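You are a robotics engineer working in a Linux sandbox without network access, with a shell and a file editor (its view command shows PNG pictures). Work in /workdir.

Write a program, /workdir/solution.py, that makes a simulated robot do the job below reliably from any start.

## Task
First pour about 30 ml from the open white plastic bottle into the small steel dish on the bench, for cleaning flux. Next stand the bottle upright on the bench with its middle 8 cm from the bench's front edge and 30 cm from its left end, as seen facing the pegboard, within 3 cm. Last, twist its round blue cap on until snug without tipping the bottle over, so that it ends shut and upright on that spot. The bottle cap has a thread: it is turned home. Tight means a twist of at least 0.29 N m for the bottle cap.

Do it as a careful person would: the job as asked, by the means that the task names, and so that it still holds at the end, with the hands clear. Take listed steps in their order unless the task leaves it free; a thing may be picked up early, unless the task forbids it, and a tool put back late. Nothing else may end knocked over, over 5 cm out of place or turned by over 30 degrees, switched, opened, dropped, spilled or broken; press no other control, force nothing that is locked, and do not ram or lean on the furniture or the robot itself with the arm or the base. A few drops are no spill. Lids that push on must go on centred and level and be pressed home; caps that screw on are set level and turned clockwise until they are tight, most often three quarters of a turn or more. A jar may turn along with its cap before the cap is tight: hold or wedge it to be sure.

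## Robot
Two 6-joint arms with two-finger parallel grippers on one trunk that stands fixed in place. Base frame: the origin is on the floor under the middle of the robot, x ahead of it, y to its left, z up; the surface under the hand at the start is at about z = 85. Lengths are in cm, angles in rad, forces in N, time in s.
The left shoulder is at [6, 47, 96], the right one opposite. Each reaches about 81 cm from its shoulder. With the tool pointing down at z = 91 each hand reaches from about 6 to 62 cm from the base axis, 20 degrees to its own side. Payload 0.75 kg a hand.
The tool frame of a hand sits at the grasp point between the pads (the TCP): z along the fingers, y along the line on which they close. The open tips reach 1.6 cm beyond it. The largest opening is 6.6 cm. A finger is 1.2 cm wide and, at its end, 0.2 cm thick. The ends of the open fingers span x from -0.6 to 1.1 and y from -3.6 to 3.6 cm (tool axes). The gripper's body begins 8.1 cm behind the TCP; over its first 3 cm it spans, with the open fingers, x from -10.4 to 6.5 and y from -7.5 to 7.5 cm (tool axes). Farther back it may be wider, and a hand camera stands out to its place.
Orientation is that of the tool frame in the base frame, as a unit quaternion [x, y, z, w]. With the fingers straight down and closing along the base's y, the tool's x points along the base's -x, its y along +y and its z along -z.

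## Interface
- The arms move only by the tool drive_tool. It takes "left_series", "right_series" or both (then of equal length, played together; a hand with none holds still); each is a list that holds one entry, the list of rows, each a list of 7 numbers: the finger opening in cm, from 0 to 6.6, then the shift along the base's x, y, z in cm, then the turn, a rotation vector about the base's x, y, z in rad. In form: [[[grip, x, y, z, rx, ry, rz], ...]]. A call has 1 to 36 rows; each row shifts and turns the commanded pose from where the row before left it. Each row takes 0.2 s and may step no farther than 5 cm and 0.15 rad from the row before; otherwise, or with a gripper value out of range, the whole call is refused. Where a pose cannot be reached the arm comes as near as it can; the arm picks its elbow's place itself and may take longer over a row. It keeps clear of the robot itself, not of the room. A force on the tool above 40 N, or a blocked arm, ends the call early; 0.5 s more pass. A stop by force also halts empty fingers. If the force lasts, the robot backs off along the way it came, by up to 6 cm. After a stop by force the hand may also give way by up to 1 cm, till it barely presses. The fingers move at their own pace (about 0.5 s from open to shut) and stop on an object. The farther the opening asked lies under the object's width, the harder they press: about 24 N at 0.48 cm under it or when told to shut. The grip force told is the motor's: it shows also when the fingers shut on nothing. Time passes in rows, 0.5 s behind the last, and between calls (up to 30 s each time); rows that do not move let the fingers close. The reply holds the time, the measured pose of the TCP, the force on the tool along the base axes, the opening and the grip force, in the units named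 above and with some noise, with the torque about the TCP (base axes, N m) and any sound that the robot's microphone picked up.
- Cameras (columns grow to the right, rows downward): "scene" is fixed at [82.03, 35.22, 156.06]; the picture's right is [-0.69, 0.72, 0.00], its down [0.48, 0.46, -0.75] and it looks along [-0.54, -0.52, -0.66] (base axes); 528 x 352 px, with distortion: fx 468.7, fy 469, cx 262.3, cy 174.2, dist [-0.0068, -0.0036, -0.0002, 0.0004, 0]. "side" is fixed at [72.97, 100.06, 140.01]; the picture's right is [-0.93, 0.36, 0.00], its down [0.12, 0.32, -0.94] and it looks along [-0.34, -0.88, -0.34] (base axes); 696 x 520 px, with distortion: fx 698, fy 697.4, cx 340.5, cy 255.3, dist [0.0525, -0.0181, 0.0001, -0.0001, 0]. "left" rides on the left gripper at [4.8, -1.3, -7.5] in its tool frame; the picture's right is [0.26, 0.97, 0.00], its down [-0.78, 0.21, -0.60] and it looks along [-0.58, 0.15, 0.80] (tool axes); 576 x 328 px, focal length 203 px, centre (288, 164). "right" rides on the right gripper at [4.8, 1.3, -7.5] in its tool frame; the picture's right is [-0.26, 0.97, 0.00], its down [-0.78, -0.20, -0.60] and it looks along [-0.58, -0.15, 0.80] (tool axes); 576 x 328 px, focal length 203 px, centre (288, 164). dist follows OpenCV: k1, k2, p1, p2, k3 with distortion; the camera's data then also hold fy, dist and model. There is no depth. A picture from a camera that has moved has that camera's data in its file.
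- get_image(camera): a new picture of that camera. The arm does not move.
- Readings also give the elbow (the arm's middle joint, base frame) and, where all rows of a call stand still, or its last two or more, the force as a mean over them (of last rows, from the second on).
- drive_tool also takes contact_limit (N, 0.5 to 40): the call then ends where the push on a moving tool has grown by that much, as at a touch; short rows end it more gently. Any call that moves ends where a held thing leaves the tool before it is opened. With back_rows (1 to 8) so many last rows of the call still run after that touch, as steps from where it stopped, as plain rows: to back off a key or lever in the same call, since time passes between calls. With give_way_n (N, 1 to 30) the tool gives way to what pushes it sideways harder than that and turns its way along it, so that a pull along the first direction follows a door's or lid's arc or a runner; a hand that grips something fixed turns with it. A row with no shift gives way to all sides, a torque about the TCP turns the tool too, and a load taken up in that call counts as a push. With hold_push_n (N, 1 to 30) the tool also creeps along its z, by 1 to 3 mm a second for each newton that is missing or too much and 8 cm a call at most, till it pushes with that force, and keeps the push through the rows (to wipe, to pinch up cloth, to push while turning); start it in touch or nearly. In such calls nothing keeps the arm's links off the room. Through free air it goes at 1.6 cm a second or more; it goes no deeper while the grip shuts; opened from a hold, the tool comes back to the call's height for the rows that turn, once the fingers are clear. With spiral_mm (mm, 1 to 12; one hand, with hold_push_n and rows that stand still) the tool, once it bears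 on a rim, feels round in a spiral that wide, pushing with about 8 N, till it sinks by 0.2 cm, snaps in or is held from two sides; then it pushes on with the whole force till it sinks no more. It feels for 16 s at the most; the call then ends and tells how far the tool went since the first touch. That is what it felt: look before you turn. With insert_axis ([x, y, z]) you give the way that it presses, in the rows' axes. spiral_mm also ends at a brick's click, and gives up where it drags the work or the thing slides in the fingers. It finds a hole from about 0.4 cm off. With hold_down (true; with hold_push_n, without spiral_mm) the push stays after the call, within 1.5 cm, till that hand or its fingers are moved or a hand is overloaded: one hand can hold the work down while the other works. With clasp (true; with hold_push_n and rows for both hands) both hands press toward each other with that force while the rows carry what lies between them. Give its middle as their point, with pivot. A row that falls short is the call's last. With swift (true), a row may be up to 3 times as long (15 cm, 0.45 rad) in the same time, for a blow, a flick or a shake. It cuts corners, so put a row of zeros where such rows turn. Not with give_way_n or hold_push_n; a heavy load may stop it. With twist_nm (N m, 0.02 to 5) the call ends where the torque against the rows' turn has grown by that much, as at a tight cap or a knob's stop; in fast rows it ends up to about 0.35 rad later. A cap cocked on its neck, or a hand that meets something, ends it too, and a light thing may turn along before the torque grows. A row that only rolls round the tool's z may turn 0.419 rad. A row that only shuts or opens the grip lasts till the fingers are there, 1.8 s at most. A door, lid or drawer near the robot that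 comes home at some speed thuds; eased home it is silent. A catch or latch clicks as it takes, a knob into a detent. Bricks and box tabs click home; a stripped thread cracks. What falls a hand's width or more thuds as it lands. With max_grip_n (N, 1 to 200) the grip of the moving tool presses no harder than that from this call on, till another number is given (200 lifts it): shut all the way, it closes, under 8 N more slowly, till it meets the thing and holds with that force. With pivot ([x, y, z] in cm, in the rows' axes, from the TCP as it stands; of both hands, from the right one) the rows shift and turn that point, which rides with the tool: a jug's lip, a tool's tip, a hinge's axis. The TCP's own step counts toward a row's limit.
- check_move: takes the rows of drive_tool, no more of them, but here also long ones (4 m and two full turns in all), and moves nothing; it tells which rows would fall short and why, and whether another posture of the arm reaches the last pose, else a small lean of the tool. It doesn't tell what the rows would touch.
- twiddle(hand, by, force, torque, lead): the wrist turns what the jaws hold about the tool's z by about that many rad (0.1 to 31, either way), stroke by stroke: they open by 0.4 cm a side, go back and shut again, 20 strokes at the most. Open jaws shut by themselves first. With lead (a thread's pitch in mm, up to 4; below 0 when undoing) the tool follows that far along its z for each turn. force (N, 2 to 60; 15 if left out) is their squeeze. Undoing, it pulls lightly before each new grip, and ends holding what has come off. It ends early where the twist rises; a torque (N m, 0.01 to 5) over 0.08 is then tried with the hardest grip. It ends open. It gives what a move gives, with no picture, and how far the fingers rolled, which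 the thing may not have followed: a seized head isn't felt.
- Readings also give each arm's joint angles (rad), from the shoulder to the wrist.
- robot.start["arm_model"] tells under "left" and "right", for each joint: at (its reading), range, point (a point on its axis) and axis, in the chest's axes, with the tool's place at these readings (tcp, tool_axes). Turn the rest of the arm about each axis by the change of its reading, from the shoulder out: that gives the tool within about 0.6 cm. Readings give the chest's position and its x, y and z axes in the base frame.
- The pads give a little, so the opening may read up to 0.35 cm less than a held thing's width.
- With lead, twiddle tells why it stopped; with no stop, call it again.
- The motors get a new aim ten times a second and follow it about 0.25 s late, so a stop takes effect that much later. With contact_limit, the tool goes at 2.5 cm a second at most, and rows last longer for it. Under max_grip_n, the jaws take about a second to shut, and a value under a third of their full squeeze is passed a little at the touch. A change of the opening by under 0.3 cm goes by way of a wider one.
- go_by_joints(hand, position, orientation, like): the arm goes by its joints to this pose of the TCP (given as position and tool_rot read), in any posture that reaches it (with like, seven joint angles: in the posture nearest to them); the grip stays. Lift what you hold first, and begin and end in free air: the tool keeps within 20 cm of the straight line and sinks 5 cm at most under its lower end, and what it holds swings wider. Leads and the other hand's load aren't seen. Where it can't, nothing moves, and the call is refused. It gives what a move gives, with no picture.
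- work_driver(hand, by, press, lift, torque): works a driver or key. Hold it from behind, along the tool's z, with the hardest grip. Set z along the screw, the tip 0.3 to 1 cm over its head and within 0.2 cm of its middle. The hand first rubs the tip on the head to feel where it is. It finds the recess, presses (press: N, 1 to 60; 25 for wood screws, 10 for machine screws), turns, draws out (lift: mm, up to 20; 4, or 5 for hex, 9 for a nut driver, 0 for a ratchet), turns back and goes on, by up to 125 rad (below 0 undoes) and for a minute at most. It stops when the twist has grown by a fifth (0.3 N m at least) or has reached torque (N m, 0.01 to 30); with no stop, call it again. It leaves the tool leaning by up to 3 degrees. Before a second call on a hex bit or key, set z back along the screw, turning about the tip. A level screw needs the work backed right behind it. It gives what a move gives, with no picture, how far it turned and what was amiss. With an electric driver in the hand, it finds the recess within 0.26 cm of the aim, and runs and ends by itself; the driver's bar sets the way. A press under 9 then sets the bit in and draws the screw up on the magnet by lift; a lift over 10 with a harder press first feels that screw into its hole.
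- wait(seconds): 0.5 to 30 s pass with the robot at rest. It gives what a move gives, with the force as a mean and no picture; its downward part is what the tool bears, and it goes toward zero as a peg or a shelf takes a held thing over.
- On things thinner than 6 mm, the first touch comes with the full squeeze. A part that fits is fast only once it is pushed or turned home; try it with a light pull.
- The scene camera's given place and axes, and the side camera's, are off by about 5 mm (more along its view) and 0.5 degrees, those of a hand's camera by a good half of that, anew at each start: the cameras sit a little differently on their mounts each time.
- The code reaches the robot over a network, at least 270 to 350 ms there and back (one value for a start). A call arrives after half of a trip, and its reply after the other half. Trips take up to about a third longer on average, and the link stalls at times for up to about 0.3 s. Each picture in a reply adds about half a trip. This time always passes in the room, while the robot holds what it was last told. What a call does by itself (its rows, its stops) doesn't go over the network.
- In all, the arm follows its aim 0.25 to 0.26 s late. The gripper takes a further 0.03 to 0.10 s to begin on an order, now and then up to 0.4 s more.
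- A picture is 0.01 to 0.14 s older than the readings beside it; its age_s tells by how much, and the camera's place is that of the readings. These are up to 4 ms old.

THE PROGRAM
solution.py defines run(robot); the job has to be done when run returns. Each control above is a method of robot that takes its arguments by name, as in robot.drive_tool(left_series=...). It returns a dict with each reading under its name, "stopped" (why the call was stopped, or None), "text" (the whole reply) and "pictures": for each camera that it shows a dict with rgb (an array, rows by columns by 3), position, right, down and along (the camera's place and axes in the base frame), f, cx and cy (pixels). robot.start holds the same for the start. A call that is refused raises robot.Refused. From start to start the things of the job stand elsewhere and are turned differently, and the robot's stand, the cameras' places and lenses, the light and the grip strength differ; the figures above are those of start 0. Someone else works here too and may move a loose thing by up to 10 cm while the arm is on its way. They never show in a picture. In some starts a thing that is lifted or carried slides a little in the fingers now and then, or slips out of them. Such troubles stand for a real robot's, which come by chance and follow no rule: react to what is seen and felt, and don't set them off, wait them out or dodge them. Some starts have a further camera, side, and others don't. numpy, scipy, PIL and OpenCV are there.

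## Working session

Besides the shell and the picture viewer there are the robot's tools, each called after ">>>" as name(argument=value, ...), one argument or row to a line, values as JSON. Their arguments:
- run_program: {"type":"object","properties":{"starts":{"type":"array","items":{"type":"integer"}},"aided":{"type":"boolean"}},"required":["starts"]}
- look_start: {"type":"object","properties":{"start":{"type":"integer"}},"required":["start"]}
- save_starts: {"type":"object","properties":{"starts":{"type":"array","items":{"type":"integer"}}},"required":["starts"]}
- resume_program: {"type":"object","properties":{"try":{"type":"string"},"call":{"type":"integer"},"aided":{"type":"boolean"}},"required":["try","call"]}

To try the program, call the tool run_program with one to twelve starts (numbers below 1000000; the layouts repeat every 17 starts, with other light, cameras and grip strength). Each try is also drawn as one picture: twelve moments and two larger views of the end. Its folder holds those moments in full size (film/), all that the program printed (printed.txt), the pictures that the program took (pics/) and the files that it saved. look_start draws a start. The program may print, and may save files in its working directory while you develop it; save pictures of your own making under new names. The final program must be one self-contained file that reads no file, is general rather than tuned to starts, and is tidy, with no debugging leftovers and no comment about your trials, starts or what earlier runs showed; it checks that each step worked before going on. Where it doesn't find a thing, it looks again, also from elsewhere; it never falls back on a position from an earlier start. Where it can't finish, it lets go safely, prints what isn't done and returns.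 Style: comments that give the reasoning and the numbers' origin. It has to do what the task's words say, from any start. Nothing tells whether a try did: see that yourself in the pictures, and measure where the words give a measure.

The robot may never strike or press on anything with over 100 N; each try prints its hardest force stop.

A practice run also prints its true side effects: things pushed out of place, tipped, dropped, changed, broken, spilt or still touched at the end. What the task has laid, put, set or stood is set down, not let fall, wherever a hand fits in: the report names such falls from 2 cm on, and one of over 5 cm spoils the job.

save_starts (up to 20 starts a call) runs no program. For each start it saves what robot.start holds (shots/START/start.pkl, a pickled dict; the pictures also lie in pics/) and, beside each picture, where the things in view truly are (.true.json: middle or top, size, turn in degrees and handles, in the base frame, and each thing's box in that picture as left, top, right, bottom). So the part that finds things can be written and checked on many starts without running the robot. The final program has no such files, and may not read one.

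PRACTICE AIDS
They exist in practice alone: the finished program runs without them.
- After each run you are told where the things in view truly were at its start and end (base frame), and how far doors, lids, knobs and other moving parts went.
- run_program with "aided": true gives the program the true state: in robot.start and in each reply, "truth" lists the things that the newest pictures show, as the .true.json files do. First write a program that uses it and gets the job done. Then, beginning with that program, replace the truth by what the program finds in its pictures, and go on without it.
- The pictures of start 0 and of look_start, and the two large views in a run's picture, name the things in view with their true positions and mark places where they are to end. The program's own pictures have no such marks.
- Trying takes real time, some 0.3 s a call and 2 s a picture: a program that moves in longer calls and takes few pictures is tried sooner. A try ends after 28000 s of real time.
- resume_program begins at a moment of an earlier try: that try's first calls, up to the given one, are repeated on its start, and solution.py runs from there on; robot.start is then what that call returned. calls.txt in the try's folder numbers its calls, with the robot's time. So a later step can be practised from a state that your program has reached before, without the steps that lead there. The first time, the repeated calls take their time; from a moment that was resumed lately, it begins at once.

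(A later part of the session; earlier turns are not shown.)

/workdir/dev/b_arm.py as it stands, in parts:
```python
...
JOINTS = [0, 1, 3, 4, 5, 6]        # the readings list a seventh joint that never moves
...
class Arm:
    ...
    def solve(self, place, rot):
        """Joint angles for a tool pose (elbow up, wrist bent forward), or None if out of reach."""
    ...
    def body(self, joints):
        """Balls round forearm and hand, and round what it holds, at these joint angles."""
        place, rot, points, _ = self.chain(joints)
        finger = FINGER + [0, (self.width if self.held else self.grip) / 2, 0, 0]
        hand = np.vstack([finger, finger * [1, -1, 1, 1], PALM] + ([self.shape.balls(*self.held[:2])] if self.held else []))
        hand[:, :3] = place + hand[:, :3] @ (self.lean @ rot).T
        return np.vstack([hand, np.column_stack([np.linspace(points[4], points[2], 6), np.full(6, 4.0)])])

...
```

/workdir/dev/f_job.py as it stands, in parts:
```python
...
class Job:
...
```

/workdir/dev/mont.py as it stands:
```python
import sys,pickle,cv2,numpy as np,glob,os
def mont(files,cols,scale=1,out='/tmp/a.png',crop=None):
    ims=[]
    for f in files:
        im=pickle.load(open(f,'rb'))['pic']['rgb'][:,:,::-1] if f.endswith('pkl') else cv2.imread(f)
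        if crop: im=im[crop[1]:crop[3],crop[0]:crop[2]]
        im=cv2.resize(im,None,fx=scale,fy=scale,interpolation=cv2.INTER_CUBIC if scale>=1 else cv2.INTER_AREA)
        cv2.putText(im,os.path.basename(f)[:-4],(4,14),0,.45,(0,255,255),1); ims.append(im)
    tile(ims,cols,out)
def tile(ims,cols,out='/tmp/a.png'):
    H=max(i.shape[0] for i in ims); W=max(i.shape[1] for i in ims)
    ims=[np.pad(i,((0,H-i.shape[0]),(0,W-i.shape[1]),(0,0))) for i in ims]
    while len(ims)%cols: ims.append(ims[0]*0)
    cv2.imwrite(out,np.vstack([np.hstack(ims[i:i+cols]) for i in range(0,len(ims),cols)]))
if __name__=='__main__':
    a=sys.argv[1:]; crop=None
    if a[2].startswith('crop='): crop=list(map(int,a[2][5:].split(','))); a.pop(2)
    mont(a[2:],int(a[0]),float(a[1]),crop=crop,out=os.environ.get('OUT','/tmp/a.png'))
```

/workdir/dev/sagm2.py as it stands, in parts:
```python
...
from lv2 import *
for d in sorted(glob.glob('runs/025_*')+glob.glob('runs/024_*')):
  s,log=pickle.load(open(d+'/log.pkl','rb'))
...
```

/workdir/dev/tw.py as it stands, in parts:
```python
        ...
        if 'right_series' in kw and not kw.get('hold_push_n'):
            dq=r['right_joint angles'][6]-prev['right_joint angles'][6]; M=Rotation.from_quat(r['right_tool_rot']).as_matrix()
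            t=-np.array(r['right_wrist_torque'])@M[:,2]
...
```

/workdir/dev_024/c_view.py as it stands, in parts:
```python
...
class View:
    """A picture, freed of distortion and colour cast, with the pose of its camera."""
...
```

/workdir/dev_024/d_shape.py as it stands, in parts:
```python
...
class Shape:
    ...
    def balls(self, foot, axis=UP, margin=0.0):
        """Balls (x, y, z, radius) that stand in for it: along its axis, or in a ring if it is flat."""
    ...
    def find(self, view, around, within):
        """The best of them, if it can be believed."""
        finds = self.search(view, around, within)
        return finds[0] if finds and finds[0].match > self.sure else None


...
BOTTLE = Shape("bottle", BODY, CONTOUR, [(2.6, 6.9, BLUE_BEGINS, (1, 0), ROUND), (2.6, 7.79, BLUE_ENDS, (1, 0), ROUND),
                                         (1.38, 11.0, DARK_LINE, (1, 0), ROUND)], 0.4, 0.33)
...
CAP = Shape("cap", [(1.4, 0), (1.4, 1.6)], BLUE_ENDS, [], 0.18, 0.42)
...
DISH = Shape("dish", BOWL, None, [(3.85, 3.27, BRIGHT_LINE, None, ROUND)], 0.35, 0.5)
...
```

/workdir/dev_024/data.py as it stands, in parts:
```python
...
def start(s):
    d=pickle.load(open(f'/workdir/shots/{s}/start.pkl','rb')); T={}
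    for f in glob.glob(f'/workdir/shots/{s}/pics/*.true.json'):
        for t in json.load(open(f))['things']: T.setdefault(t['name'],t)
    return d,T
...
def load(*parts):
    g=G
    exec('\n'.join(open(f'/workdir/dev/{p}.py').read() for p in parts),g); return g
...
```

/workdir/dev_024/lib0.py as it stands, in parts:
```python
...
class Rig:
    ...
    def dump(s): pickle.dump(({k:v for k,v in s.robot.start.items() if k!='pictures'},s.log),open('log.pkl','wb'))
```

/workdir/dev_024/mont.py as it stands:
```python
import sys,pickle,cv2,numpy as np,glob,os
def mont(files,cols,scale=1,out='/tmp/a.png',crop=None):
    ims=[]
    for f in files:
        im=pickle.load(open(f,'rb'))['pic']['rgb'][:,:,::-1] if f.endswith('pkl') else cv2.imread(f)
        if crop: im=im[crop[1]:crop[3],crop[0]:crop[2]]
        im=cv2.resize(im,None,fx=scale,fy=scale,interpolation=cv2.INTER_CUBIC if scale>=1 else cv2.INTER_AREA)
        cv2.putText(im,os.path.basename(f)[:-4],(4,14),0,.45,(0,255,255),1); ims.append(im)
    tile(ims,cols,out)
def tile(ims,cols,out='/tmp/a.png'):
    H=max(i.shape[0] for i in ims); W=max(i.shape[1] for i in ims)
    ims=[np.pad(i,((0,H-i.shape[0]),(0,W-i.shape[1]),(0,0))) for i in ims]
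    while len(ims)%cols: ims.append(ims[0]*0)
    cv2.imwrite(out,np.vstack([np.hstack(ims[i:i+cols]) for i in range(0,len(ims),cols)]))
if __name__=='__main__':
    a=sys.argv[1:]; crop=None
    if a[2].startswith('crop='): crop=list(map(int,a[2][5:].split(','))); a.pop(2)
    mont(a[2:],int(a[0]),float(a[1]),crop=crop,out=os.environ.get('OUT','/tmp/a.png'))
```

```bash
cd /workdir && cat dev/d2_bench.py; python3 dev/mont.py 2 1.2 runs/042_start501/pics/008_scene.png runs/042_start501/pics/009_side.png runs/042_start501/pics/003_left.png runs/042_start501/pics/007_right.png; ls dev
```

```text
# ---------------------------------------------------------------- the bench's edges

def bench_edge(view, inside, outward, length):
    """The first straight edge on the bench's plane on the way `outward` from the point `inside`.

    It is followed for `length` cm to either side. Gives a point on it and its normal, or None.
    """
    steps, along = np.arange(0, 45, 0.2), np.arange(-length, length, 0.2)
    # The bench stands about square to the robot; a hand's camera adds its own lean.
    normals = [turn(UP * angle) @ outward for angle in np.arange(-20, 21) * (0.4 if view.hand else 0.2) * DEG]
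    contrast = np.zeros((len(normals), len(steps) - 2))
    for row, normal in zip(contrast, normals):
        points = inside + steps[:, None, None] * normal + along[:, None] * np.cross(UP, normal)
        values = sample(view.planes, view.project(points))
        grey = np.where(view.sees(points), values[..., GREY], np.nan)
        # What lies beyond the edge changes along it, so it is judged in pieces of 3 cm,
        # of which two in three must show it.
        rise = (grey[2:] - grey[:-2]) / values[1:-1, :, LEVEL]
        pieces = abs(rise.reshape(len(rise), -1, 15).mean(axis=2))
        enough = np.isfinite(pieces).sum(axis=1) >= 3
        if enough.any():
            row[enough] = np.nanpercentile(pieces[enough], 35, axis=1)
    clear = np.flatnonzero(contrast.max(axis=0) > 0.11)      # the bench's mottling stays under 0.08
    if not len(clear):
        return None
    near = contrast[:, clear[0]:clear[0] + 5]
    angle, step = np.unravel_index(np.argmax(near), near.shape)
    return inside + steps[1 + clear[0] + step] * normals[angle], normals[angle]


def spot_in(view, feet):
    """Where the bottle is to stand, by the edges that this view shows beyond the things' feet."""
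    end = bench_edge(view, np.array([feet[:, 0].mean(), feet[:, 1].max() - 2, BENCH_Z]), heading(np.pi / 2), 12)
    if end is None:
        return None
    front = bench_edge(view, np.array([feet[:, 0].min() + 2, end[0][1] - 22, BENCH_Z]), heading(np.pi), 18)
    if front is None:
        return None
    on_front = front[0] + np.cross(UP, front[1]) * (FROM_END + (front[0] - end[0]) @ end[1])
    return on_front - FROM_FRONT * front[1]


# ---------------------------------------------------------------- liquid in the dish

HEIGHTS = np.arange(0, 2.6, 0.03)


def inner_radius(height):
    return 2.96 + 0.22 * height


def far_wall(view, dish):
    """The picture's brightness on the dish's far inner wall, a row for each of HEIGHTS."""
    away = unit(np.cross(np.cross(dish.axis, dish.foot - view.eye), dish.axis))
    angles = np.linspace(-50, 50, 41)[:, None] * DEG
    radial = np.cos(angles) * away + np.sin(angles) * np.cross(dish.axis, away)
    points = dish.foot + inner_radius(HEIGHTS)[:, None, None] * radial + HEIGHTS[:, None, None] * dish.axis
    return sample(view.planes, view.project(points))[..., GREY]


def level_in(view, dish):
    """The height at which the bare wall ends: at the floor's seam, or at the liquid's edge."""
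    wall = np.log(far_wall(view, dish) + 15)
    # Both are brighter than the wall, but not where that gleams, so the darker columns are read.
    wall = wall[:, np.argsort(np.median(wall[HEIGHTS >= 1.5], axis=0))[:25]]
    step = np.median(wall[:-8] - wall[8:], axis=1)
    # The seam also shows through calm liquid, so the highest clear step counts.
    top = np.flatnonzero(step >= step.max() - 0.5 * abs(step.max()))[-1]
    low = max(top - 8, 0)
    return HEIGHTS[4 + low + np.argmax(step[low:top + 1])]


def volume(dry, level):
    """The ml between two heights of the edge, which overstates them by a tenth (gauged by volume)."""
    return 0.9 * np.pi * inner_radius((dry + level) / 2) ** 2 * (level - dry)
a_head.py
b_arm.py
bak036
bak039
c_view.py
cal.py
capset.py
capt.py
capt2.py
carry_t.py
d2_bench.py
d_shape.py
data.py
e1.py
e10.py
e11.py
e12.py
e13.py
e14.py
e15.py
e16.py
e17.py
e2.py
e3.py
e4.py
e5.py
e6.py
e7.py
e8.py
e9.py
f_job.py
final_035.txt
final_038.txt
fric.py
gauge.py
jl.py
jm.py
lg.py
lib0.py
lv.py
lv2.py
margins.py
mont.py
old_b_arm_021.txt
old_f_job.txt
old_f_job_021.txt
reach.py
reach2.py
reach3.py
rect.py
rig_dev.py
sagm.py
sagm2.py
st1.py
st2.py
st3.py
stale.py
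stale2.py
stiff.py
strips.py
sub.py
t303.py
t303b.py
t303c.py
t303d.py
told.py
tw.py
x_seat.py
y_gauge.py
y_short.py
z_dev.py
```

View /tmp/a.png

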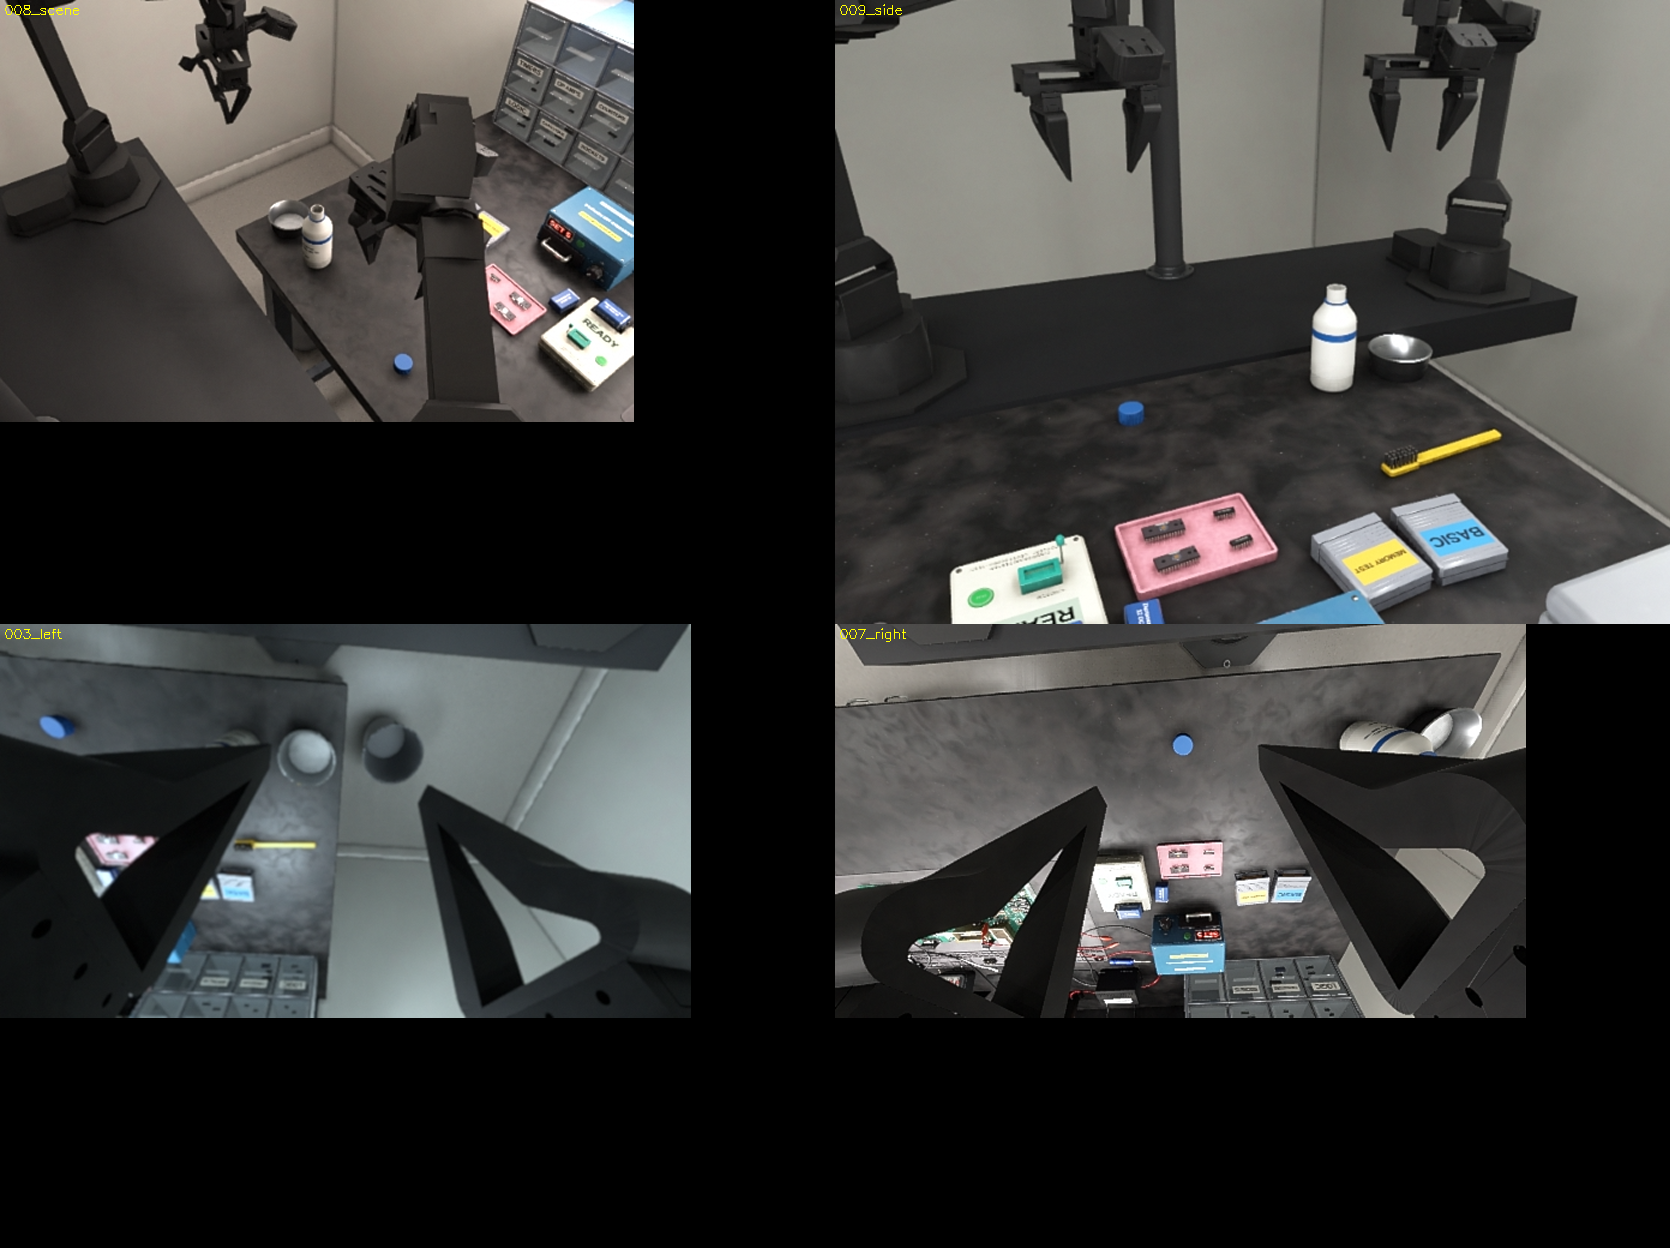

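```bash
cd /workdir && cat dev/data.py; echo ------; cat dev/z_dev.py; echo ------; cat dev/lv2.py | head -30; echo -----; cat runs/042_start501/pics/008_scene.json; echo; cat runs/042_start501/pics/003_left.json; echo; grep -l "spot_in\|bench_edge" dev/*.py; ls runs | wc -l; ls shots | wc -l
```

```text
import pickle,glob,json,numpy as np
def start(s):
    d=pickle.load(open(f'/workdir/shots/{s}/start.pkl','rb')); T={}
    for f in glob.glob(f'/workdir/shots/{s}/pics/*.true.json'):
        for t in json.load(open(f))['things']: T.setdefault(t['name'],t)
    return d,T
G={}
def load(*parts):
    g=G
    exec('\n'.join(open(f'/workdir/dev/{p}.py').read() for p in parts),g); return g
import cv2
from scipy.spatial.transform import Rotation
def hand_of(r,side):
    return (np.array(r[side+'_position']),Rotation.from_quat(r[side+'_tool_rot']).as_matrix(),r[side+'_opening']) if side in('left','right') else None
def overlay(pic,v,items,box=None,scale=3,pad=14):
    rgb=np.asarray(pic['rgb'])
    if 'dist' in pic: rgb=cv2.undistort(rgb,np.array([[v.focal[0],0,v.centre[0]],[0,v.focal[1],v.centre[1]],[0,0,1]]),np.array(pic['dist'],float))
    P=[]
    for sh,s in items:
        o=G['Outline'](sh.edges,v,s.foot[None],s.axis); P.append(o.pixels[0][o.seen[0]>0])
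    P=np.concatenate(P) if P else np.zeros((0,2))
    if box is None:
        box=(0,0,rgb.shape[1],rgb.shape[0]) if not len(P) else (max(0,int(P[:,0].min())-pad),max(0,int(P[:,1].min())-pad),int(P[:,0].max())+pad,int(P[:,1].max())+pad)
    im=rgb[box[1]:box[3],box[0]:box[2],::-1]
    if scale>20: scale=scale/max(im.shape[:2])
    im=cv2.resize(im,None,fx=scale,fy=scale,interpolation=cv2.INTER_CUBIC)
    for p in P:
        q=((p-box[:2]+.5)*scale-.5)*16; cv2.circle(im,(int(q[0]),int(q[1])),14,(0,0,255),-1,cv2.LINE_AA,4)
    return im
def view_of(f,mount=True):
    d=pickle.load(open(f,'rb')); cam=d['cam']; h=hand_of(d['r'],cam); v=G['View'](d['pic'],h)
    if h and 'lean' in d:
        L=d['lean'][cam]; v.hand=(h[0],L@h[1],h[2]); v.eye=h[0]+L@(v.eye-h[0])+mount*(L@h[1]@d['mount'][cam]); v.axes=v.axes@L.T
    return v,d,{t['name']:t for t in d['truth'] or []}
------


import pickle, traceback
_Job, _run = Job, run
NAMES = {'bottle': 'alcohol bottle', 'cap': 'bottle cap', 'dish': 'steel dish'}
def fmt(v):
    return np.round(v, 2).tolist() if isinstance(v, (np.ndarray, float, np.floating)) else [fmt(w) for w in v] if isinstance(v, tuple) else v
class Job(_Job):
    def __init__(s, robot):
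        s.out = open('notes.txt', 'w'); s.n = 0; s.log = []; s.tag = 'survey'; s.truth = {}; s.calls = 0
        s.keep(robot.start); _Job.__init__(s, robot); Job.me = s
    def keep(s, r):
        s.fresh = {t['name']: t for t in r.get('truth') or []}; s.truth.update(s.fresh)
    def call(s, name, **kw):
        r = _Job.call(s, name, **kw); s.keep(r); s.calls += 1
        s.log.append((name, kw, {k: v for k, v in r.items() if k not in ('pictures', 'truth', 'text')}))
        x = {k: v for k, v in r.items() if k not in s.robot.start and 'allow' not in k and 'mean force' not in k and 'so far' not in k and 'stopped in' not in k and k != 'truth'}
        if r['stopped'] or x: s.note('  !', name, r['stopped'], x)
        return r
    def picture(s, cam):
        r = s.robot.get_image(camera=cam); p = r['pictures'][cam]; s.keep(r); s.calls += 1
        pickle.dump(dict(pic=p, cam=cam, truth=r.get('truth'), lean={A.side: A.lean for A in (s.left, s.right)}, mount={A.side: A.mount for A in (s.left, s.right)},
                         held={A.side: A.held and tuple(A.carried) for A in (s.left, s.right)}, r={k: v for k, v in s.last.items() if k not in ('pictures', 'truth', 'text')}), open(f'p{s.n:03d}_{cam}_{s.tag}.pkl', 'wb')); s.n += 1
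        return p
    def tell(s, shape):
        n = NAMES[shape.name]; t = s.truth.get(n)
        return '<%s%s %s t%s y%s>' % (shape.name[0], '' if n in s.fresh else '?', t.get('centre'), t.get('tilt'), int(t.get('yaw'))) if t else ''
    def note(s, *x):
        print('%.0f c%d p%d' % (s.last['time_s'], s.calls, s.n - 1), *[fmt(v) for v in x], file=s.out, flush=True)
def run(robot):
    try:
        _run(robot)
    except Exception:
        Job.me.note(traceback.format_exc()); print(traceback.format_exc()[-400:])
    pickle.dump(({k: v for k, v in robot.start.items() if k != 'pictures'}, Job.me.log), open('log.pkl', 'wb'))
------
import sys; sys.path.insert(0,'/workdir/dev')
from data import *
from PIL import Image
g=load('a_head','c_view','d_shape','d2_bench'); globals().update(g)
def pic_of(f):
    p=json.load(open(f[:-4]+'.json')); p['rgb']=np.array(Image.open(f).convert('RGB')); return p
def hview(p):
    v=View(p); v.hand=(v.eye+UP*100,np.eye(3),100.); return v
if __name__=='__main__':
    run=sys.argv[1]; D=np.array(eval(sys.argv[2])+(85,)); ims=[]
    for grp in sys.argv[3:]:
        dish=None
        for n in grp.split(','):
            p=pic_of(f'runs/{run}/pics/{n}_right.png'); v=hview(p)
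            if dish is None: dish=DISH_RIM.find(v,D,13)
            dish=DISH_RIM.pull(v,dish.foot,dish.axis,shift=0.1,lean=0.1*DEG,reach=0.3)
            lv=level_in(v,dish); print(n,'%.2f lv %.2f'%(dish.match,lv))
            im=overlay(p,v,[(DISH_RIM,dish)],scale=240,pad=8); im=cv2.copyMakeBorder(im,0,max(0,220-im.shape[0]),0,242-im.shape[1],0)[:220]
            w=np.clip(far_wall(v,dish)[::-1],0,255).astype(np.uint8); w=cv2.cvtColor(cv2.resize(w,(242,174),interpolation=cv2.INTER_NEAREST),cv2.COLOR_GRAY2BGR)
            y=int(174-lv/2.6*174); cv2.line(w,(0,y),(25,y),(0,0,255),1); cv2.line(w,(217,y),(242,y),(0,0,255),1)
            cv2.putText(im,n,(4,14),0,.45,(0,255,255),1); ims.append(np.vstack([im,w]))
    from mont import tile; tile(ims,6)
-----
{"position": [-4.3, -45.95, 160.43], "right": [0.8314, -0.5557, 0.0], "down": [-0.3949, -0.5908, -0.7035], "along": [0.391, 0.5849, -0.7107], "f": 439.4, "cx": 262.3, "cy": 174.2, "fy": 439.6, "dist": [-0.0068, -0.0036, -0.0002, 0.0004, 0], "model": "radial", "age_s": 0.119}
{"position": [19.25, 19.69, 120.84], "right": [-0.0592, 0.9982, 0.0083], "down": [0.8202, 0.0439, 0.5703], "along": [0.569, 0.0406, -0.8213], "f": 203.4, "cx": 288.0, "cy": 164.0, "age_s": 0.027}
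dev/d2_bench.py
dev/e13.py
dev/f_job.py
160
37
```

```bash
cd /workdir && sed -n 1,278p dev/b_arm.py
```

```text
# ---------------------------------------------------------------- arms

JOINTS = [0, 1, 3, 4, 5, 6]        # the readings list a seventh joint that never moves
# Dry friction leaves each joint a dead band (rad, full width; measured by slow sweeps to and fro).
DEAD_BAND = np.array([0.006, 0.042, 0.013, 0.006, 0.012, 0.006])
# A step back by this much more frees each joint for sure, though its dead band varies.
BACK_OFF = np.array([0.006, 0.015, 0.014, 0.008, 0.010, 0.008])
# Joint ranges, less a margin. Elbow and wrist stay 0.25 rad from straight: there the arm is
# singular, and stalls.
JOINT_LOW = np.array([-2.9, -1.7, 0.44, -2.85, 0.25, -2.9])
JOINT_HIGH = np.array([2.9, 1.15, 2.9, 2.85, 2.12, 2.9])
BENT = np.array([0, 0.4, 1.4, 0, 0, 0])    # a posture with both links pointing forward, to solve from
OPEN, TIPS = 6.6, 1.6              # the widest opening, and how far the tips reach beyond the TCP
# Balls that fill the hand's given spans: x, y beyond the pad, z and radius for each finger and its
# rail, then x, y, z and radius for the motor, the camera's mount and the wrist.
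FINGER = np.array([[0.3, 0.1, 0.9, 0.8], [0.3, 0.7, -2, 1.6], [0, 1.5, -6, 2.4], [-0.5, 1.7, -10, 2.5]])
PALM = np.array([[2.5, 0, -11, 4], [-3, 0, -12, 3.5], [-7.4, 0, -11, 3], [0, 0, -17, 4]])


def gap(balls, others):
    """The least distance between two sets of balls."""
    return np.min(np.linalg.norm(balls[:, None, :3] - others[:, :3], axis=-1) - balls[:, 3:] - others[:, 3])


class Arm:
    """One arm: its kinematics, and moves that make up for the joints' dead bands."""

    def __init__(self, rig, side):
        self.rig, self.side = rig, side
        start = rig.robot.start
        model = start["arm_model"][side]
        chest = np.array(start["chest position"])
        self.at = np.array(model["at"])[JOINTS]
        self.points = np.array(model["point"])[JOINTS] + chest
        self.axes = np.array([unit(a) for a in np.array(model["axis"])[JOINTS]])
        self.tcp = np.array(model["tcp"]) + chest
        self.tool = Rotation.from_matrix(np.array(model["tool_axes"]).T).as_matrix()
        self.shoulder = self.points[1]
        self.bent = self.chain(BENT)
        self.lead = np.zeros(6)    # how far each joint's aim lies ahead of it, within its dead band
        self.grip = OPEN
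        self.lean = np.eye(3)      # how the tool truly leans against its reading
        # The tool's axes as commanded. Only a turn about this very z leaves the other joints still.
        # The arms start aimed straight down, and sag a little from that.
        self.told = aim(0, np.pi / 2)
        if np.linalg.norm(turn_of(self.pose[1] @ self.told.T)) > 0.06:
            self.told = self.pose[1]
        camera = View(start["pictures"][side])
        self.camera, self.camera_axes = (camera.eye - self.pose[0]) @ self.pose[1], camera.axes @ self.pose[1]
        self.mount = np.zeros(3)   # how far the camera truly sits from that given place (tool axes)
        self.shape = self.held = self.width = None      # what the hand holds, its pose in tool axes, its width

    def reading(self, name):
        return np.array(self.rig.last[f"{self.side}_{name}"])

    @property
    def joints(self):
        return self.reading("joint angles")[JOINTS]

    @property
    def pose(self):
        return self.reading("position"), self.lean @ Rotation.from_quat(self.reading("tool_rot")).as_matrix()

    @property
    def opening(self):
        return float(self.reading("opening"))

    @property
    def carried(self):
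        place, rot = self.pose
        return Seen(place + rot @ self.held.foot, rot @ self.held.axis, self.held.match)

    def carrying(self, foot, axis, rot):
        """The pose, turned about like `rot`, that brings the held thing to this foot and axis."""
        rot = turn_between(rot @ self.held.axis, axis) @ rot
        return foot - rot @ self.held.foot, rot

    def down(self, place, roll=0.0):
        """Tool axes that point down at `place` with the last joint at `roll`."""
        return aim(self.azimuth_to(place) - roll, np.pi / 2)

    def level(self, seen):
        """Learn the tool's true lean from a thing that this hand's camera saw standing. Gives it upright."""
        place, change = self.pose[0], turn_between(seen.axis, UP)
        self.lean = change @ self.lean
        return Seen(place + change @ (seen.foot - place), UP, seen.match)

    def azimuth_to(self, point):
        return np.arctan2(point[1] - self.shoulder[1], point[0] - self.shoulder[0])

    def chain(self, q):
        """TCP, tool axes, and each joint's point and axis at the joint angles q."""
        rot, shift, points, axes = np.eye(3), np.zeros(3), [], []
        for point, axis, angle in zip(self.points, self.axes, q - self.at):
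            points.append(rot @ point + shift)
            axes.append(rot @ axis)
            step = turn(axis * angle)
            shift = shift + rot @ (point - step @ point)
            rot = rot @ step
        return rot @ self.tcp + shift, rot @ self.tool, points, axes

    def solve(self, place, rot):
        """Joint angles for a tool pose (elbow up, wrist bent forward), or None if out of reach."""
        tcp0, rot0, points, axes = self.bent
        rot = self.lean.T @ rot
        upper, fore = points[2] - points[1], points[4] - points[2]
        a, b = np.linalg.norm(upper), np.linalg.norm(fore)
        wrist = place - rot @ rot0.T @ (tcp0 - points[4]) - self.shoulder
        reach = np.linalg.norm(wrist)
        if not 10 < reach < a + b:
            return None

        def rise(v):
            return np.arctan2(v[2], np.hypot(v[0], v[1]))

        q = np.zeros(6)
        q[0] = axes[0][2] * (np.arctan2(wrist[1], wrist[0]) - np.arctan2(fore[1], fore[0]))
        q[1] = rise(upper) - rise(wrist) - np.arccos((a * a + reach ** 2 - b * b) / (2 * a * reach))
        q[2] = rise(fore) - rise(wrist) + np.arccos((b * b + reach ** 2 - a * a) / (2 * b * reach)) - q[1]
        q += BENT
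        rest = rot0 @ self.chain(q)[1].T @ rot @ rot0.T
        basis = np.column_stack([axes[3], axes[4], np.cross(axes[3], axes[4])])
        q[3:] = Rotation.from_matrix(basis.T @ rest @ basis).as_euler("XYX")
        return q if np.all((q > JOINT_LOW) & (q < JOINT_HIGH)) else None

    def body(self, joints):
        """Balls round forearm and hand, and round what it holds, at these joint angles."""
        place, rot, points, _ = self.chain(joints)
        finger = FINGER + [0, (self.width if self.held else self.grip) / 2, 0, 0]
        hand = np.vstack([finger, finger * [1, -1, 1, 1], PALM] + ([self.shape.balls(*self.held[:2])] if self.held else []))
        hand[:, :3] = place + hand[:, :3] @ (self.lean @ rot).T
        return np.vstack([hand, np.column_stack([np.linspace(points[4], points[2], 6), np.full(6, 4.0)])])

    def room(self, poses, obstacles):
        """The least gap to the obstacles at all these poses; there is none at a pose out of reach."""
        joints = [self.solve(*pose) for pose in poses]
        return min(-np.inf if q is None else gap(self.body(q), obstacles) for q in joints)

    def ease(self, poses):
        """How far (rad) the joints stay from their limits at all these poses; negative if one is out of reach."""
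        joints = [self.solve(*pose) for pose in poses]
        if any(q is None for q in joints):
            return -np.inf
        return min(np.min(joints - JOINT_LOW), np.min(JOINT_HIGH - joints))

    def drive(self, rows, **options):
        """Play rows of [x, y, z, rx, ry, rz]. Tells whether a stop that the options ask for came."""
        rows = [[float(self.grip)] + [float(v) for v in row] for row in rows]
        for first in range(0, len(rows), 36):
            some = rows[first:first + 36]
            stopped = self.rig.call("drive_tool", **{self.side + "_series": [some]}, **options)["stopped"]
            for row in some:
                self.told = turn(row[4:]) @ self.told
            # After a stop the robot aims at where the tool is, and out of reach it leaves the last rows out.
            if stopped or np.linalg.norm(turn_of(self.lean @ self.told @ self.pose[1].T)) > 7 * DEG:
                self.told, self.lead = self.lean.T @ self.pose[1], np.zeros(6)
            if self.held and self.opening < self.width - 0.8:
                self.held = None
                raise Trouble(f"the {self.shape.name} left the {self.side} hand")
            if stopped and not options:
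                raise Trouble(f"the {self.side} arm was {stopped}")
            if stopped:
                return True
        return False

    def follow(self, path):
        """Follow joint angles, one set a row. A joint that turns back is first led across its dead band."""
        half = DEAD_BAND / 2
        lead = self.lead
        place, rot = self.chain(path[0] + lead)[:2]
        poses, sag = [(place, self.told)], turn_of(self.told @ rot.T)
        for before, after in zip(path, path[1:]):
            # Tenfold, so that a move of 4 mrad, a little over the joints' scatter, crosses the widest band.
            lead = np.clip(lead + 10 * (after - before), -half, half)
            place, rot = self.chain(after + lead)[:2]
            # The tool hangs 2 or 3 degrees under its aim. That swings round with the shoulder, not with the wrist.
            poses.append((place, turn(turn(self.axes[0] * (after[0] - path[0][0])) @ sag) @ rot))
        rows = []
        for (p0, r0), (p1, r1) in zip(poses, poses[1:]):
            row = np.r_[p1 - p0, turn_of(r1 @ r0.T)]
            parts = int(max(np.linalg.norm(row[:3]) / 4.8, np.linalg.norm(row[3:]) / 0.145)) + 1
            rows += [row / parts] * parts
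        self.lead = lead
        self.drive(rows)

    def rest(self):
        """Take the lead off the joints. Left on, it makes them creep by some mm in ten seconds."""
        (p0, r0), (p1, r1) = self.chain(self.here + self.lead)[:2], self.chain(self.here)[:2]
        self.lead = np.zeros(6)
        self.drive([np.r_[p1 - p0, turn_of(r1 @ r0.T)]])

    def reach(self, place, rot):
        """Joint angles for a pose. Where there are none, the tool leans as little as will do: a steep one
        outwards, which gains reach, and a flat one downwards, which bends the wrist."""
        across = heading(self.azimuth_to(place) - np.pi / 2) * (1 if rot[2, 2] < -0.85 else -1)
        for angle in np.arange(0, 20, 0.25) * DEG:
            joints = self.solve(place, turn(across * angle) @ rot)
            if joints is not None:
                return joints
        raise OutOfReach(f"the {self.side} arm cannot reach {np.round(place, 1)}")

    @property
    def here(self):
        """The present joint angles; solved from the pose where that works, as it is read more finely."""
        joints = self.solve(*self.pose)
        return self.joints if joints is None or abs(joints - self.joints).max() > 0.1 else joints

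    def line(self, place, rot, step=2.5, step_turn=0.08):
        """Move straight, by at most `step` cm and `step_turn` rad a row."""
        p0, r0 = self.pose
        spin = turn_of(rot @ r0.T)
        rows = 1.5 * max(np.linalg.norm(place - p0) / step, np.linalg.norm(spin) / step_turn)
        path = [self.reach(p0 + (place - p0) * t, turn(spin * t) @ r0) for t in eased(int(rows) + 1)[1:]]
        self.follow([self.here] + path)

    def swing(self, joints):
        """Move through free air by the joints, which keeps the wrist from its straight posture."""
        start = self.here
        step, step_turn = (2, 0.06) if self.held and self.shape is BOTTLE else (3.5, 0.13)     # lest it slop
        poses = [self.chain(q) for q in np.linspace(start, joints, 11)]
        rows = 15 * max(max(np.linalg.norm(b[0] - a[0]) / step, np.linalg.norm(turn_of(b[1] @ a[1].T)) / step_turn)
                        for a, b in zip(poses, poses[1:]))
        self.follow([start + (joints - start) * t for t in eased(int(rows) + 1)])

    def settle(self, place, rot, within=0.1):
        """Come to a pose exactly. Each joint backs off and comes again from the same side, that of a
        descent: then friction leaves the same rest each time, and the next try takes it up."""
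        goal = self.reach(place, rot)
        away = np.where(goal - self.reach(place - UP, rot) > -0.002, BACK_OFF, -BACK_OFF)
        if np.linalg.norm(place - self.pose[0]) > 1:
            self.line(place + 0.5 * UP, rot, step=1.5)
        too_high = 0
        for _ in range(5):
            self.follow([self.here] + [goal + away * share for share in (1, 1, 1, 0.5, 0.2, 0)])
            off = (place - self.pose[0]) * [1, 1, 0.5]      # height matters least
            too_high += off[2] < -0.12                      # twice, and the hand rests on something
            self.rig.note('   settle', self.side, place - self.pose[0], turn_of(rot @ self.pose[1].T) / DEG)  # DEV
            if too_high > 1 or np.linalg.norm(off) < within and np.linalg.norm(turn_of(rot @ self.pose[1].T)) < DEG:
                break

    def roll(self, angle, step=0.25, **options):
        """Turn the tool about its z: clockwise from above when it points down."""
        rows = int(abs(angle) / step) + 1
        self.lead[5] = np.sign(angle) * DEAD_BAND[5] / 2
        return self.drive([np.r_[0, 0, 0, self.told[:, 2] * angle / rows]] * rows, **options)

    def rise(self, height, step=2.5):
        place, rot = self.pose
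        self.line(place + UP * height, rot, step)

    def sink(self, most):
        """Go down till something bears the hand, and tell whether that came within `most` cm.

        Friction hides a light touch from the force reading, but the soft arm then stops sinking.
        """
        for count in range(int(most / 0.3) + 1):
            before = self.pose[0][2]
            self.rise(-0.3)
            if count and before - self.pose[0][2] < 0.11:
                return True
        return False

    def jaws(self, opening):
        self.grip, self.held = opening, None
        self.drive([np.zeros(6)] * 2)

    def take(self, shape, foot):
        """Shut the jaws on a thing that was seen standing between them."""
        self.jaws(0)
        # The pads give by up to 0.35 cm.
        if not -0.6 < self.opening - 2 * shape.radius < 0.3:
            raise Trouble(f"the {self.side} hand missed the {shape.name}")
        place, rot = self.pose
        # The jaws bring it to their middle.
        self.shape, self.width = shape, self.opening
        self.held = Seen((foot - place) @ rot * [1, 0, 1], UP @ rot, shape.sure)
        self.check_hold(lean=1.5 * DEG)
```

```bash
cd /workdir && cat dev/e13.py; ls runs | tr '\n' ' '; echo; ls shots | tr '\n' ' '; ls runs/039_start412 runs/033* 2>/dev/null | head -30; nproc
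```

```text
import sys; sys.path.insert(0,'/workdir/dev')
from data import *
g=load('a_head','c_view','d_shape','d2_bench'); globals().update({k:v for k,v in g.items() if k[0]!='_'})
np.set_printoptions(suppress=True,linewidth=200,precision=2)
items=[]
for s in range(37):
    d,T=start(s); items.append((s,View(d['pictures']['scene']),T))
for f in sorted(glob.glob('runs/02*/p*scene_[gs][rt]*')+glob.glob('runs/019*/p*scene_[gse][rtn]*')):
    v,d,T=view_of(f); items.append((f[5:22],v,T))
out=[]
for s,v,T in items:
    b=np.array(T['alcohol bottle']['centre']); b[2]=85; c=np.array(T['steel dish']['centre']); t=T['bench left end']['top']; goal=np.array([t[0]-11,t[1]-10,85])
    F=BOTTLE.search(v,b,4.5); D=DISH.find(v,c,5)
    if not F: print(s,'none'); continue
    f=F[0].foot; f=f+(f-v.eye)*(85-f[2])/(f[2]-v.eye[2])
    v.screens=[*BOTTLE.balls(f,margin=.8),*(DISH.balls(D.foot,margin=1.2) if D else [])]
    sp=spot_in(v,np.array([f]+([D.foot] if D else [])))
    e=(sp-f)-(goal-b) if sp is not None else np.ones(3)*99
    if F[0].match<.42 or np.linalg.norm(e)>.7: print(s,[round(x.match,2) for x in F[:3]],'err',e[:2],'abs',(f-b)[:2],D and round(D.match,2))
    out.append(np.linalg.norm(e))
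print(np.sort(out))
003_start0 004_start0 005_start1 005_start10 005_start17 005_start5 006_start13 006_start14 007_start0 007_start12 007_start14 007_start16 007_start2 007_start6 007_start8 007_start9 008_start0 009_start0 010_start0 010_start3 010_start6 011_start0 012_start0 013_start0 014_start0 015_start0 016_start0 017_start0 018_start0 019_start0 020_start1 020_start14 020_start2 020_start3 020_start4 020_start6 021_start14 021_start2 021_start3 022_start1 022_start11 022_start13 022_start15 022_start6 022_start7 023_start0 023_start10 023_start12 023_start14 023_start16 023_start4 023_start5 023_start6 023_start7 023_start8 023_start9 024_start101 024_start102 024_start103 024_start104 024_start105 024_start106 024_start107 024_start108 024_start109 024_start110 024_start111 024_start112 025_start204 025_start205 025_start207 025_start210 025_start212 025_start213 025_start215 025_start216 025_start217 025_start218 025_start219 025_start220 026_start207 027_start207 028_start207 029_start207 030_start210 031_start216 032_start218 033_start220 034_start221 034_start222 034_start223 034_start224 034_start225 034_start226 034_start227 034_start228 034_start229 034_start230 035_start300 035_start301 035_start302 035_start303 035_start304 035_start305 035_start306 035_start307 035_start308 035_start309 035_start310 035_start311 036_start301 036_start303 037_start320 037_start322 037_start336 037_start337 038_start400 038_start401 038_start402 038_start403 038_start404 038_start405 038_start406 038_start407 038_start408 038_start409 038_start410 038_start411 039_start412 039_start413 039_start414 039_start415 039_start416 039_start417 039_start418 039_start419 039_start420 039_start421 039_start422 039_start423 040_start341 040_start343 040_start345 040_start348 040_start351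 040_start420 041_start345 041_start348 042_start500 042_start501 042_start502 042_start503 042_start504 042_start505 042_start506 042_start507 042_start508 042_start509 042_start510 042_start511 
0 1 10 11 12 13 14 15 16 17 18 19 2 20 21 22 23 24 25 26 27 28 29 3 30 31 32 33 34 35 36 4 5 6 7 8 9 runs/033_start220:
calls.txt
film
film.png
pics
printed.txt
solution.py

runs/039_start412:
calls.txt
film
film.png
pics
printed.txt
solution.py
2
```

```bash
cd /workdir && cat > dev/ed1.py <<'E'
import sys,os,re; sys.path.insert(0,'/workdir/dev')
from data import *
from PIL import Image
g=load('a_head','c_view','d_shape','d2_bench','b_arm'); globals().update({k:v for k,v in g.items() if k[0]!='_'})
exec('\n'.join(l for l in open('/workdir/dev/f_job.py').read().split('\n') if not l.endswith('# DEV')),g); Job=g['Job']
np.set_printoptions(suppress=True,linewidth=200,precision=1)
def pic_of(f):
    p=json.load(open(f[:-4]+'.json')); p['rgb']=np.array(Image.open(f).convert('RGB')); return p
class R: pass
def setup(run):
    s=int(run.split('start')[1]); d,T=start(s%17)
    fs=sorted(f for f in glob.glob(f'{run}/pics/0[01][0-9]_*.png') if '/000_' not in f)
    first={}
    for f in fs:
        cam=f.split('_')[-1][:-4]; n=int(os.path.basename(f)[:3])
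        if n<=10: first.setdefault(cam,f)
    if not {'left','right','scene'}<=set(first): return None
    r=R(); r.start=d; job=Job(r); job.last=dict(d)
    for arm in (job.left,job.right):
        v=View(pic_of(first[arm.side])); rot=v.axes.T@arm.camera_axes
        place=v.eye-rot@arm.camera
        job.last[arm.side+'_position']=place; job.last[arm.side+'_tool_rot']=Rotation.from_matrix(rot).as_quat()
        q=arm.solve(*arm.pose); j=np.zeros(7); j[JOINTS]=q; job.last[arm.side+'_joint angles']=j
    return job,first,T
def mkview(job,cam,f):
    p=pic_of(f)
    if cam in('left','right'):
        arm=getattr(job,cam); return View(p,(*arm.pose,6.6))
    return View(p)
if __name__=='__main__':
    cache=pickle.load(open('/tmp/ed.pkl','rb')) if os.path.exists('/tmp/ed.pkl') else {}
    for run in sorted(glob.glob('runs/0[234]*')):
        if run<'runs/024' or run in cache: continue
        x=setup(run)
        if not x: continue
        job,first,T=x
        places={sh:np.r_[T[n]['centre'][:2],85] for sh,n in((BOTTLE,'alcohol bottle'),(DISH,'steel dish'),(CAP,'bottle cap'))}
        t=T['bench left end']['top']; goal=np.array([t[0]-11,t[1]-10,85]); e={}
        for cam,f in first.items():
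            view=mkview(job,cam,f); feet,screens,found=[],[],[]
            for shape,place in places.items():
                seen=shape.find(view,place,4.5); feet.append(seen.foot if seen else place); found.append(bool(seen))
                screens+=list(shape.balls(feet[-1],margin=1.2 if seen else 3))
            if not view.hand: screens+=[ball+[0,0,0,1] for arm in(job.left,job.right) for ball in arm.body(arm.here)]
            e[cam]=dict(f=f,hand=view.hand,screens=screens,feet=np.array(feet),found=found)
        cache[run]=dict(goal=goal,views=e,true=np.array(list(places.values())))
        pickle.dump(cache,open('/tmp/ed.pkl','wb'))
    print(len(cache))
E
time python3 dev/ed1.py
```

```text
96
real	5m35.914s
user	5m27.949s
sys	0m12.102s
```

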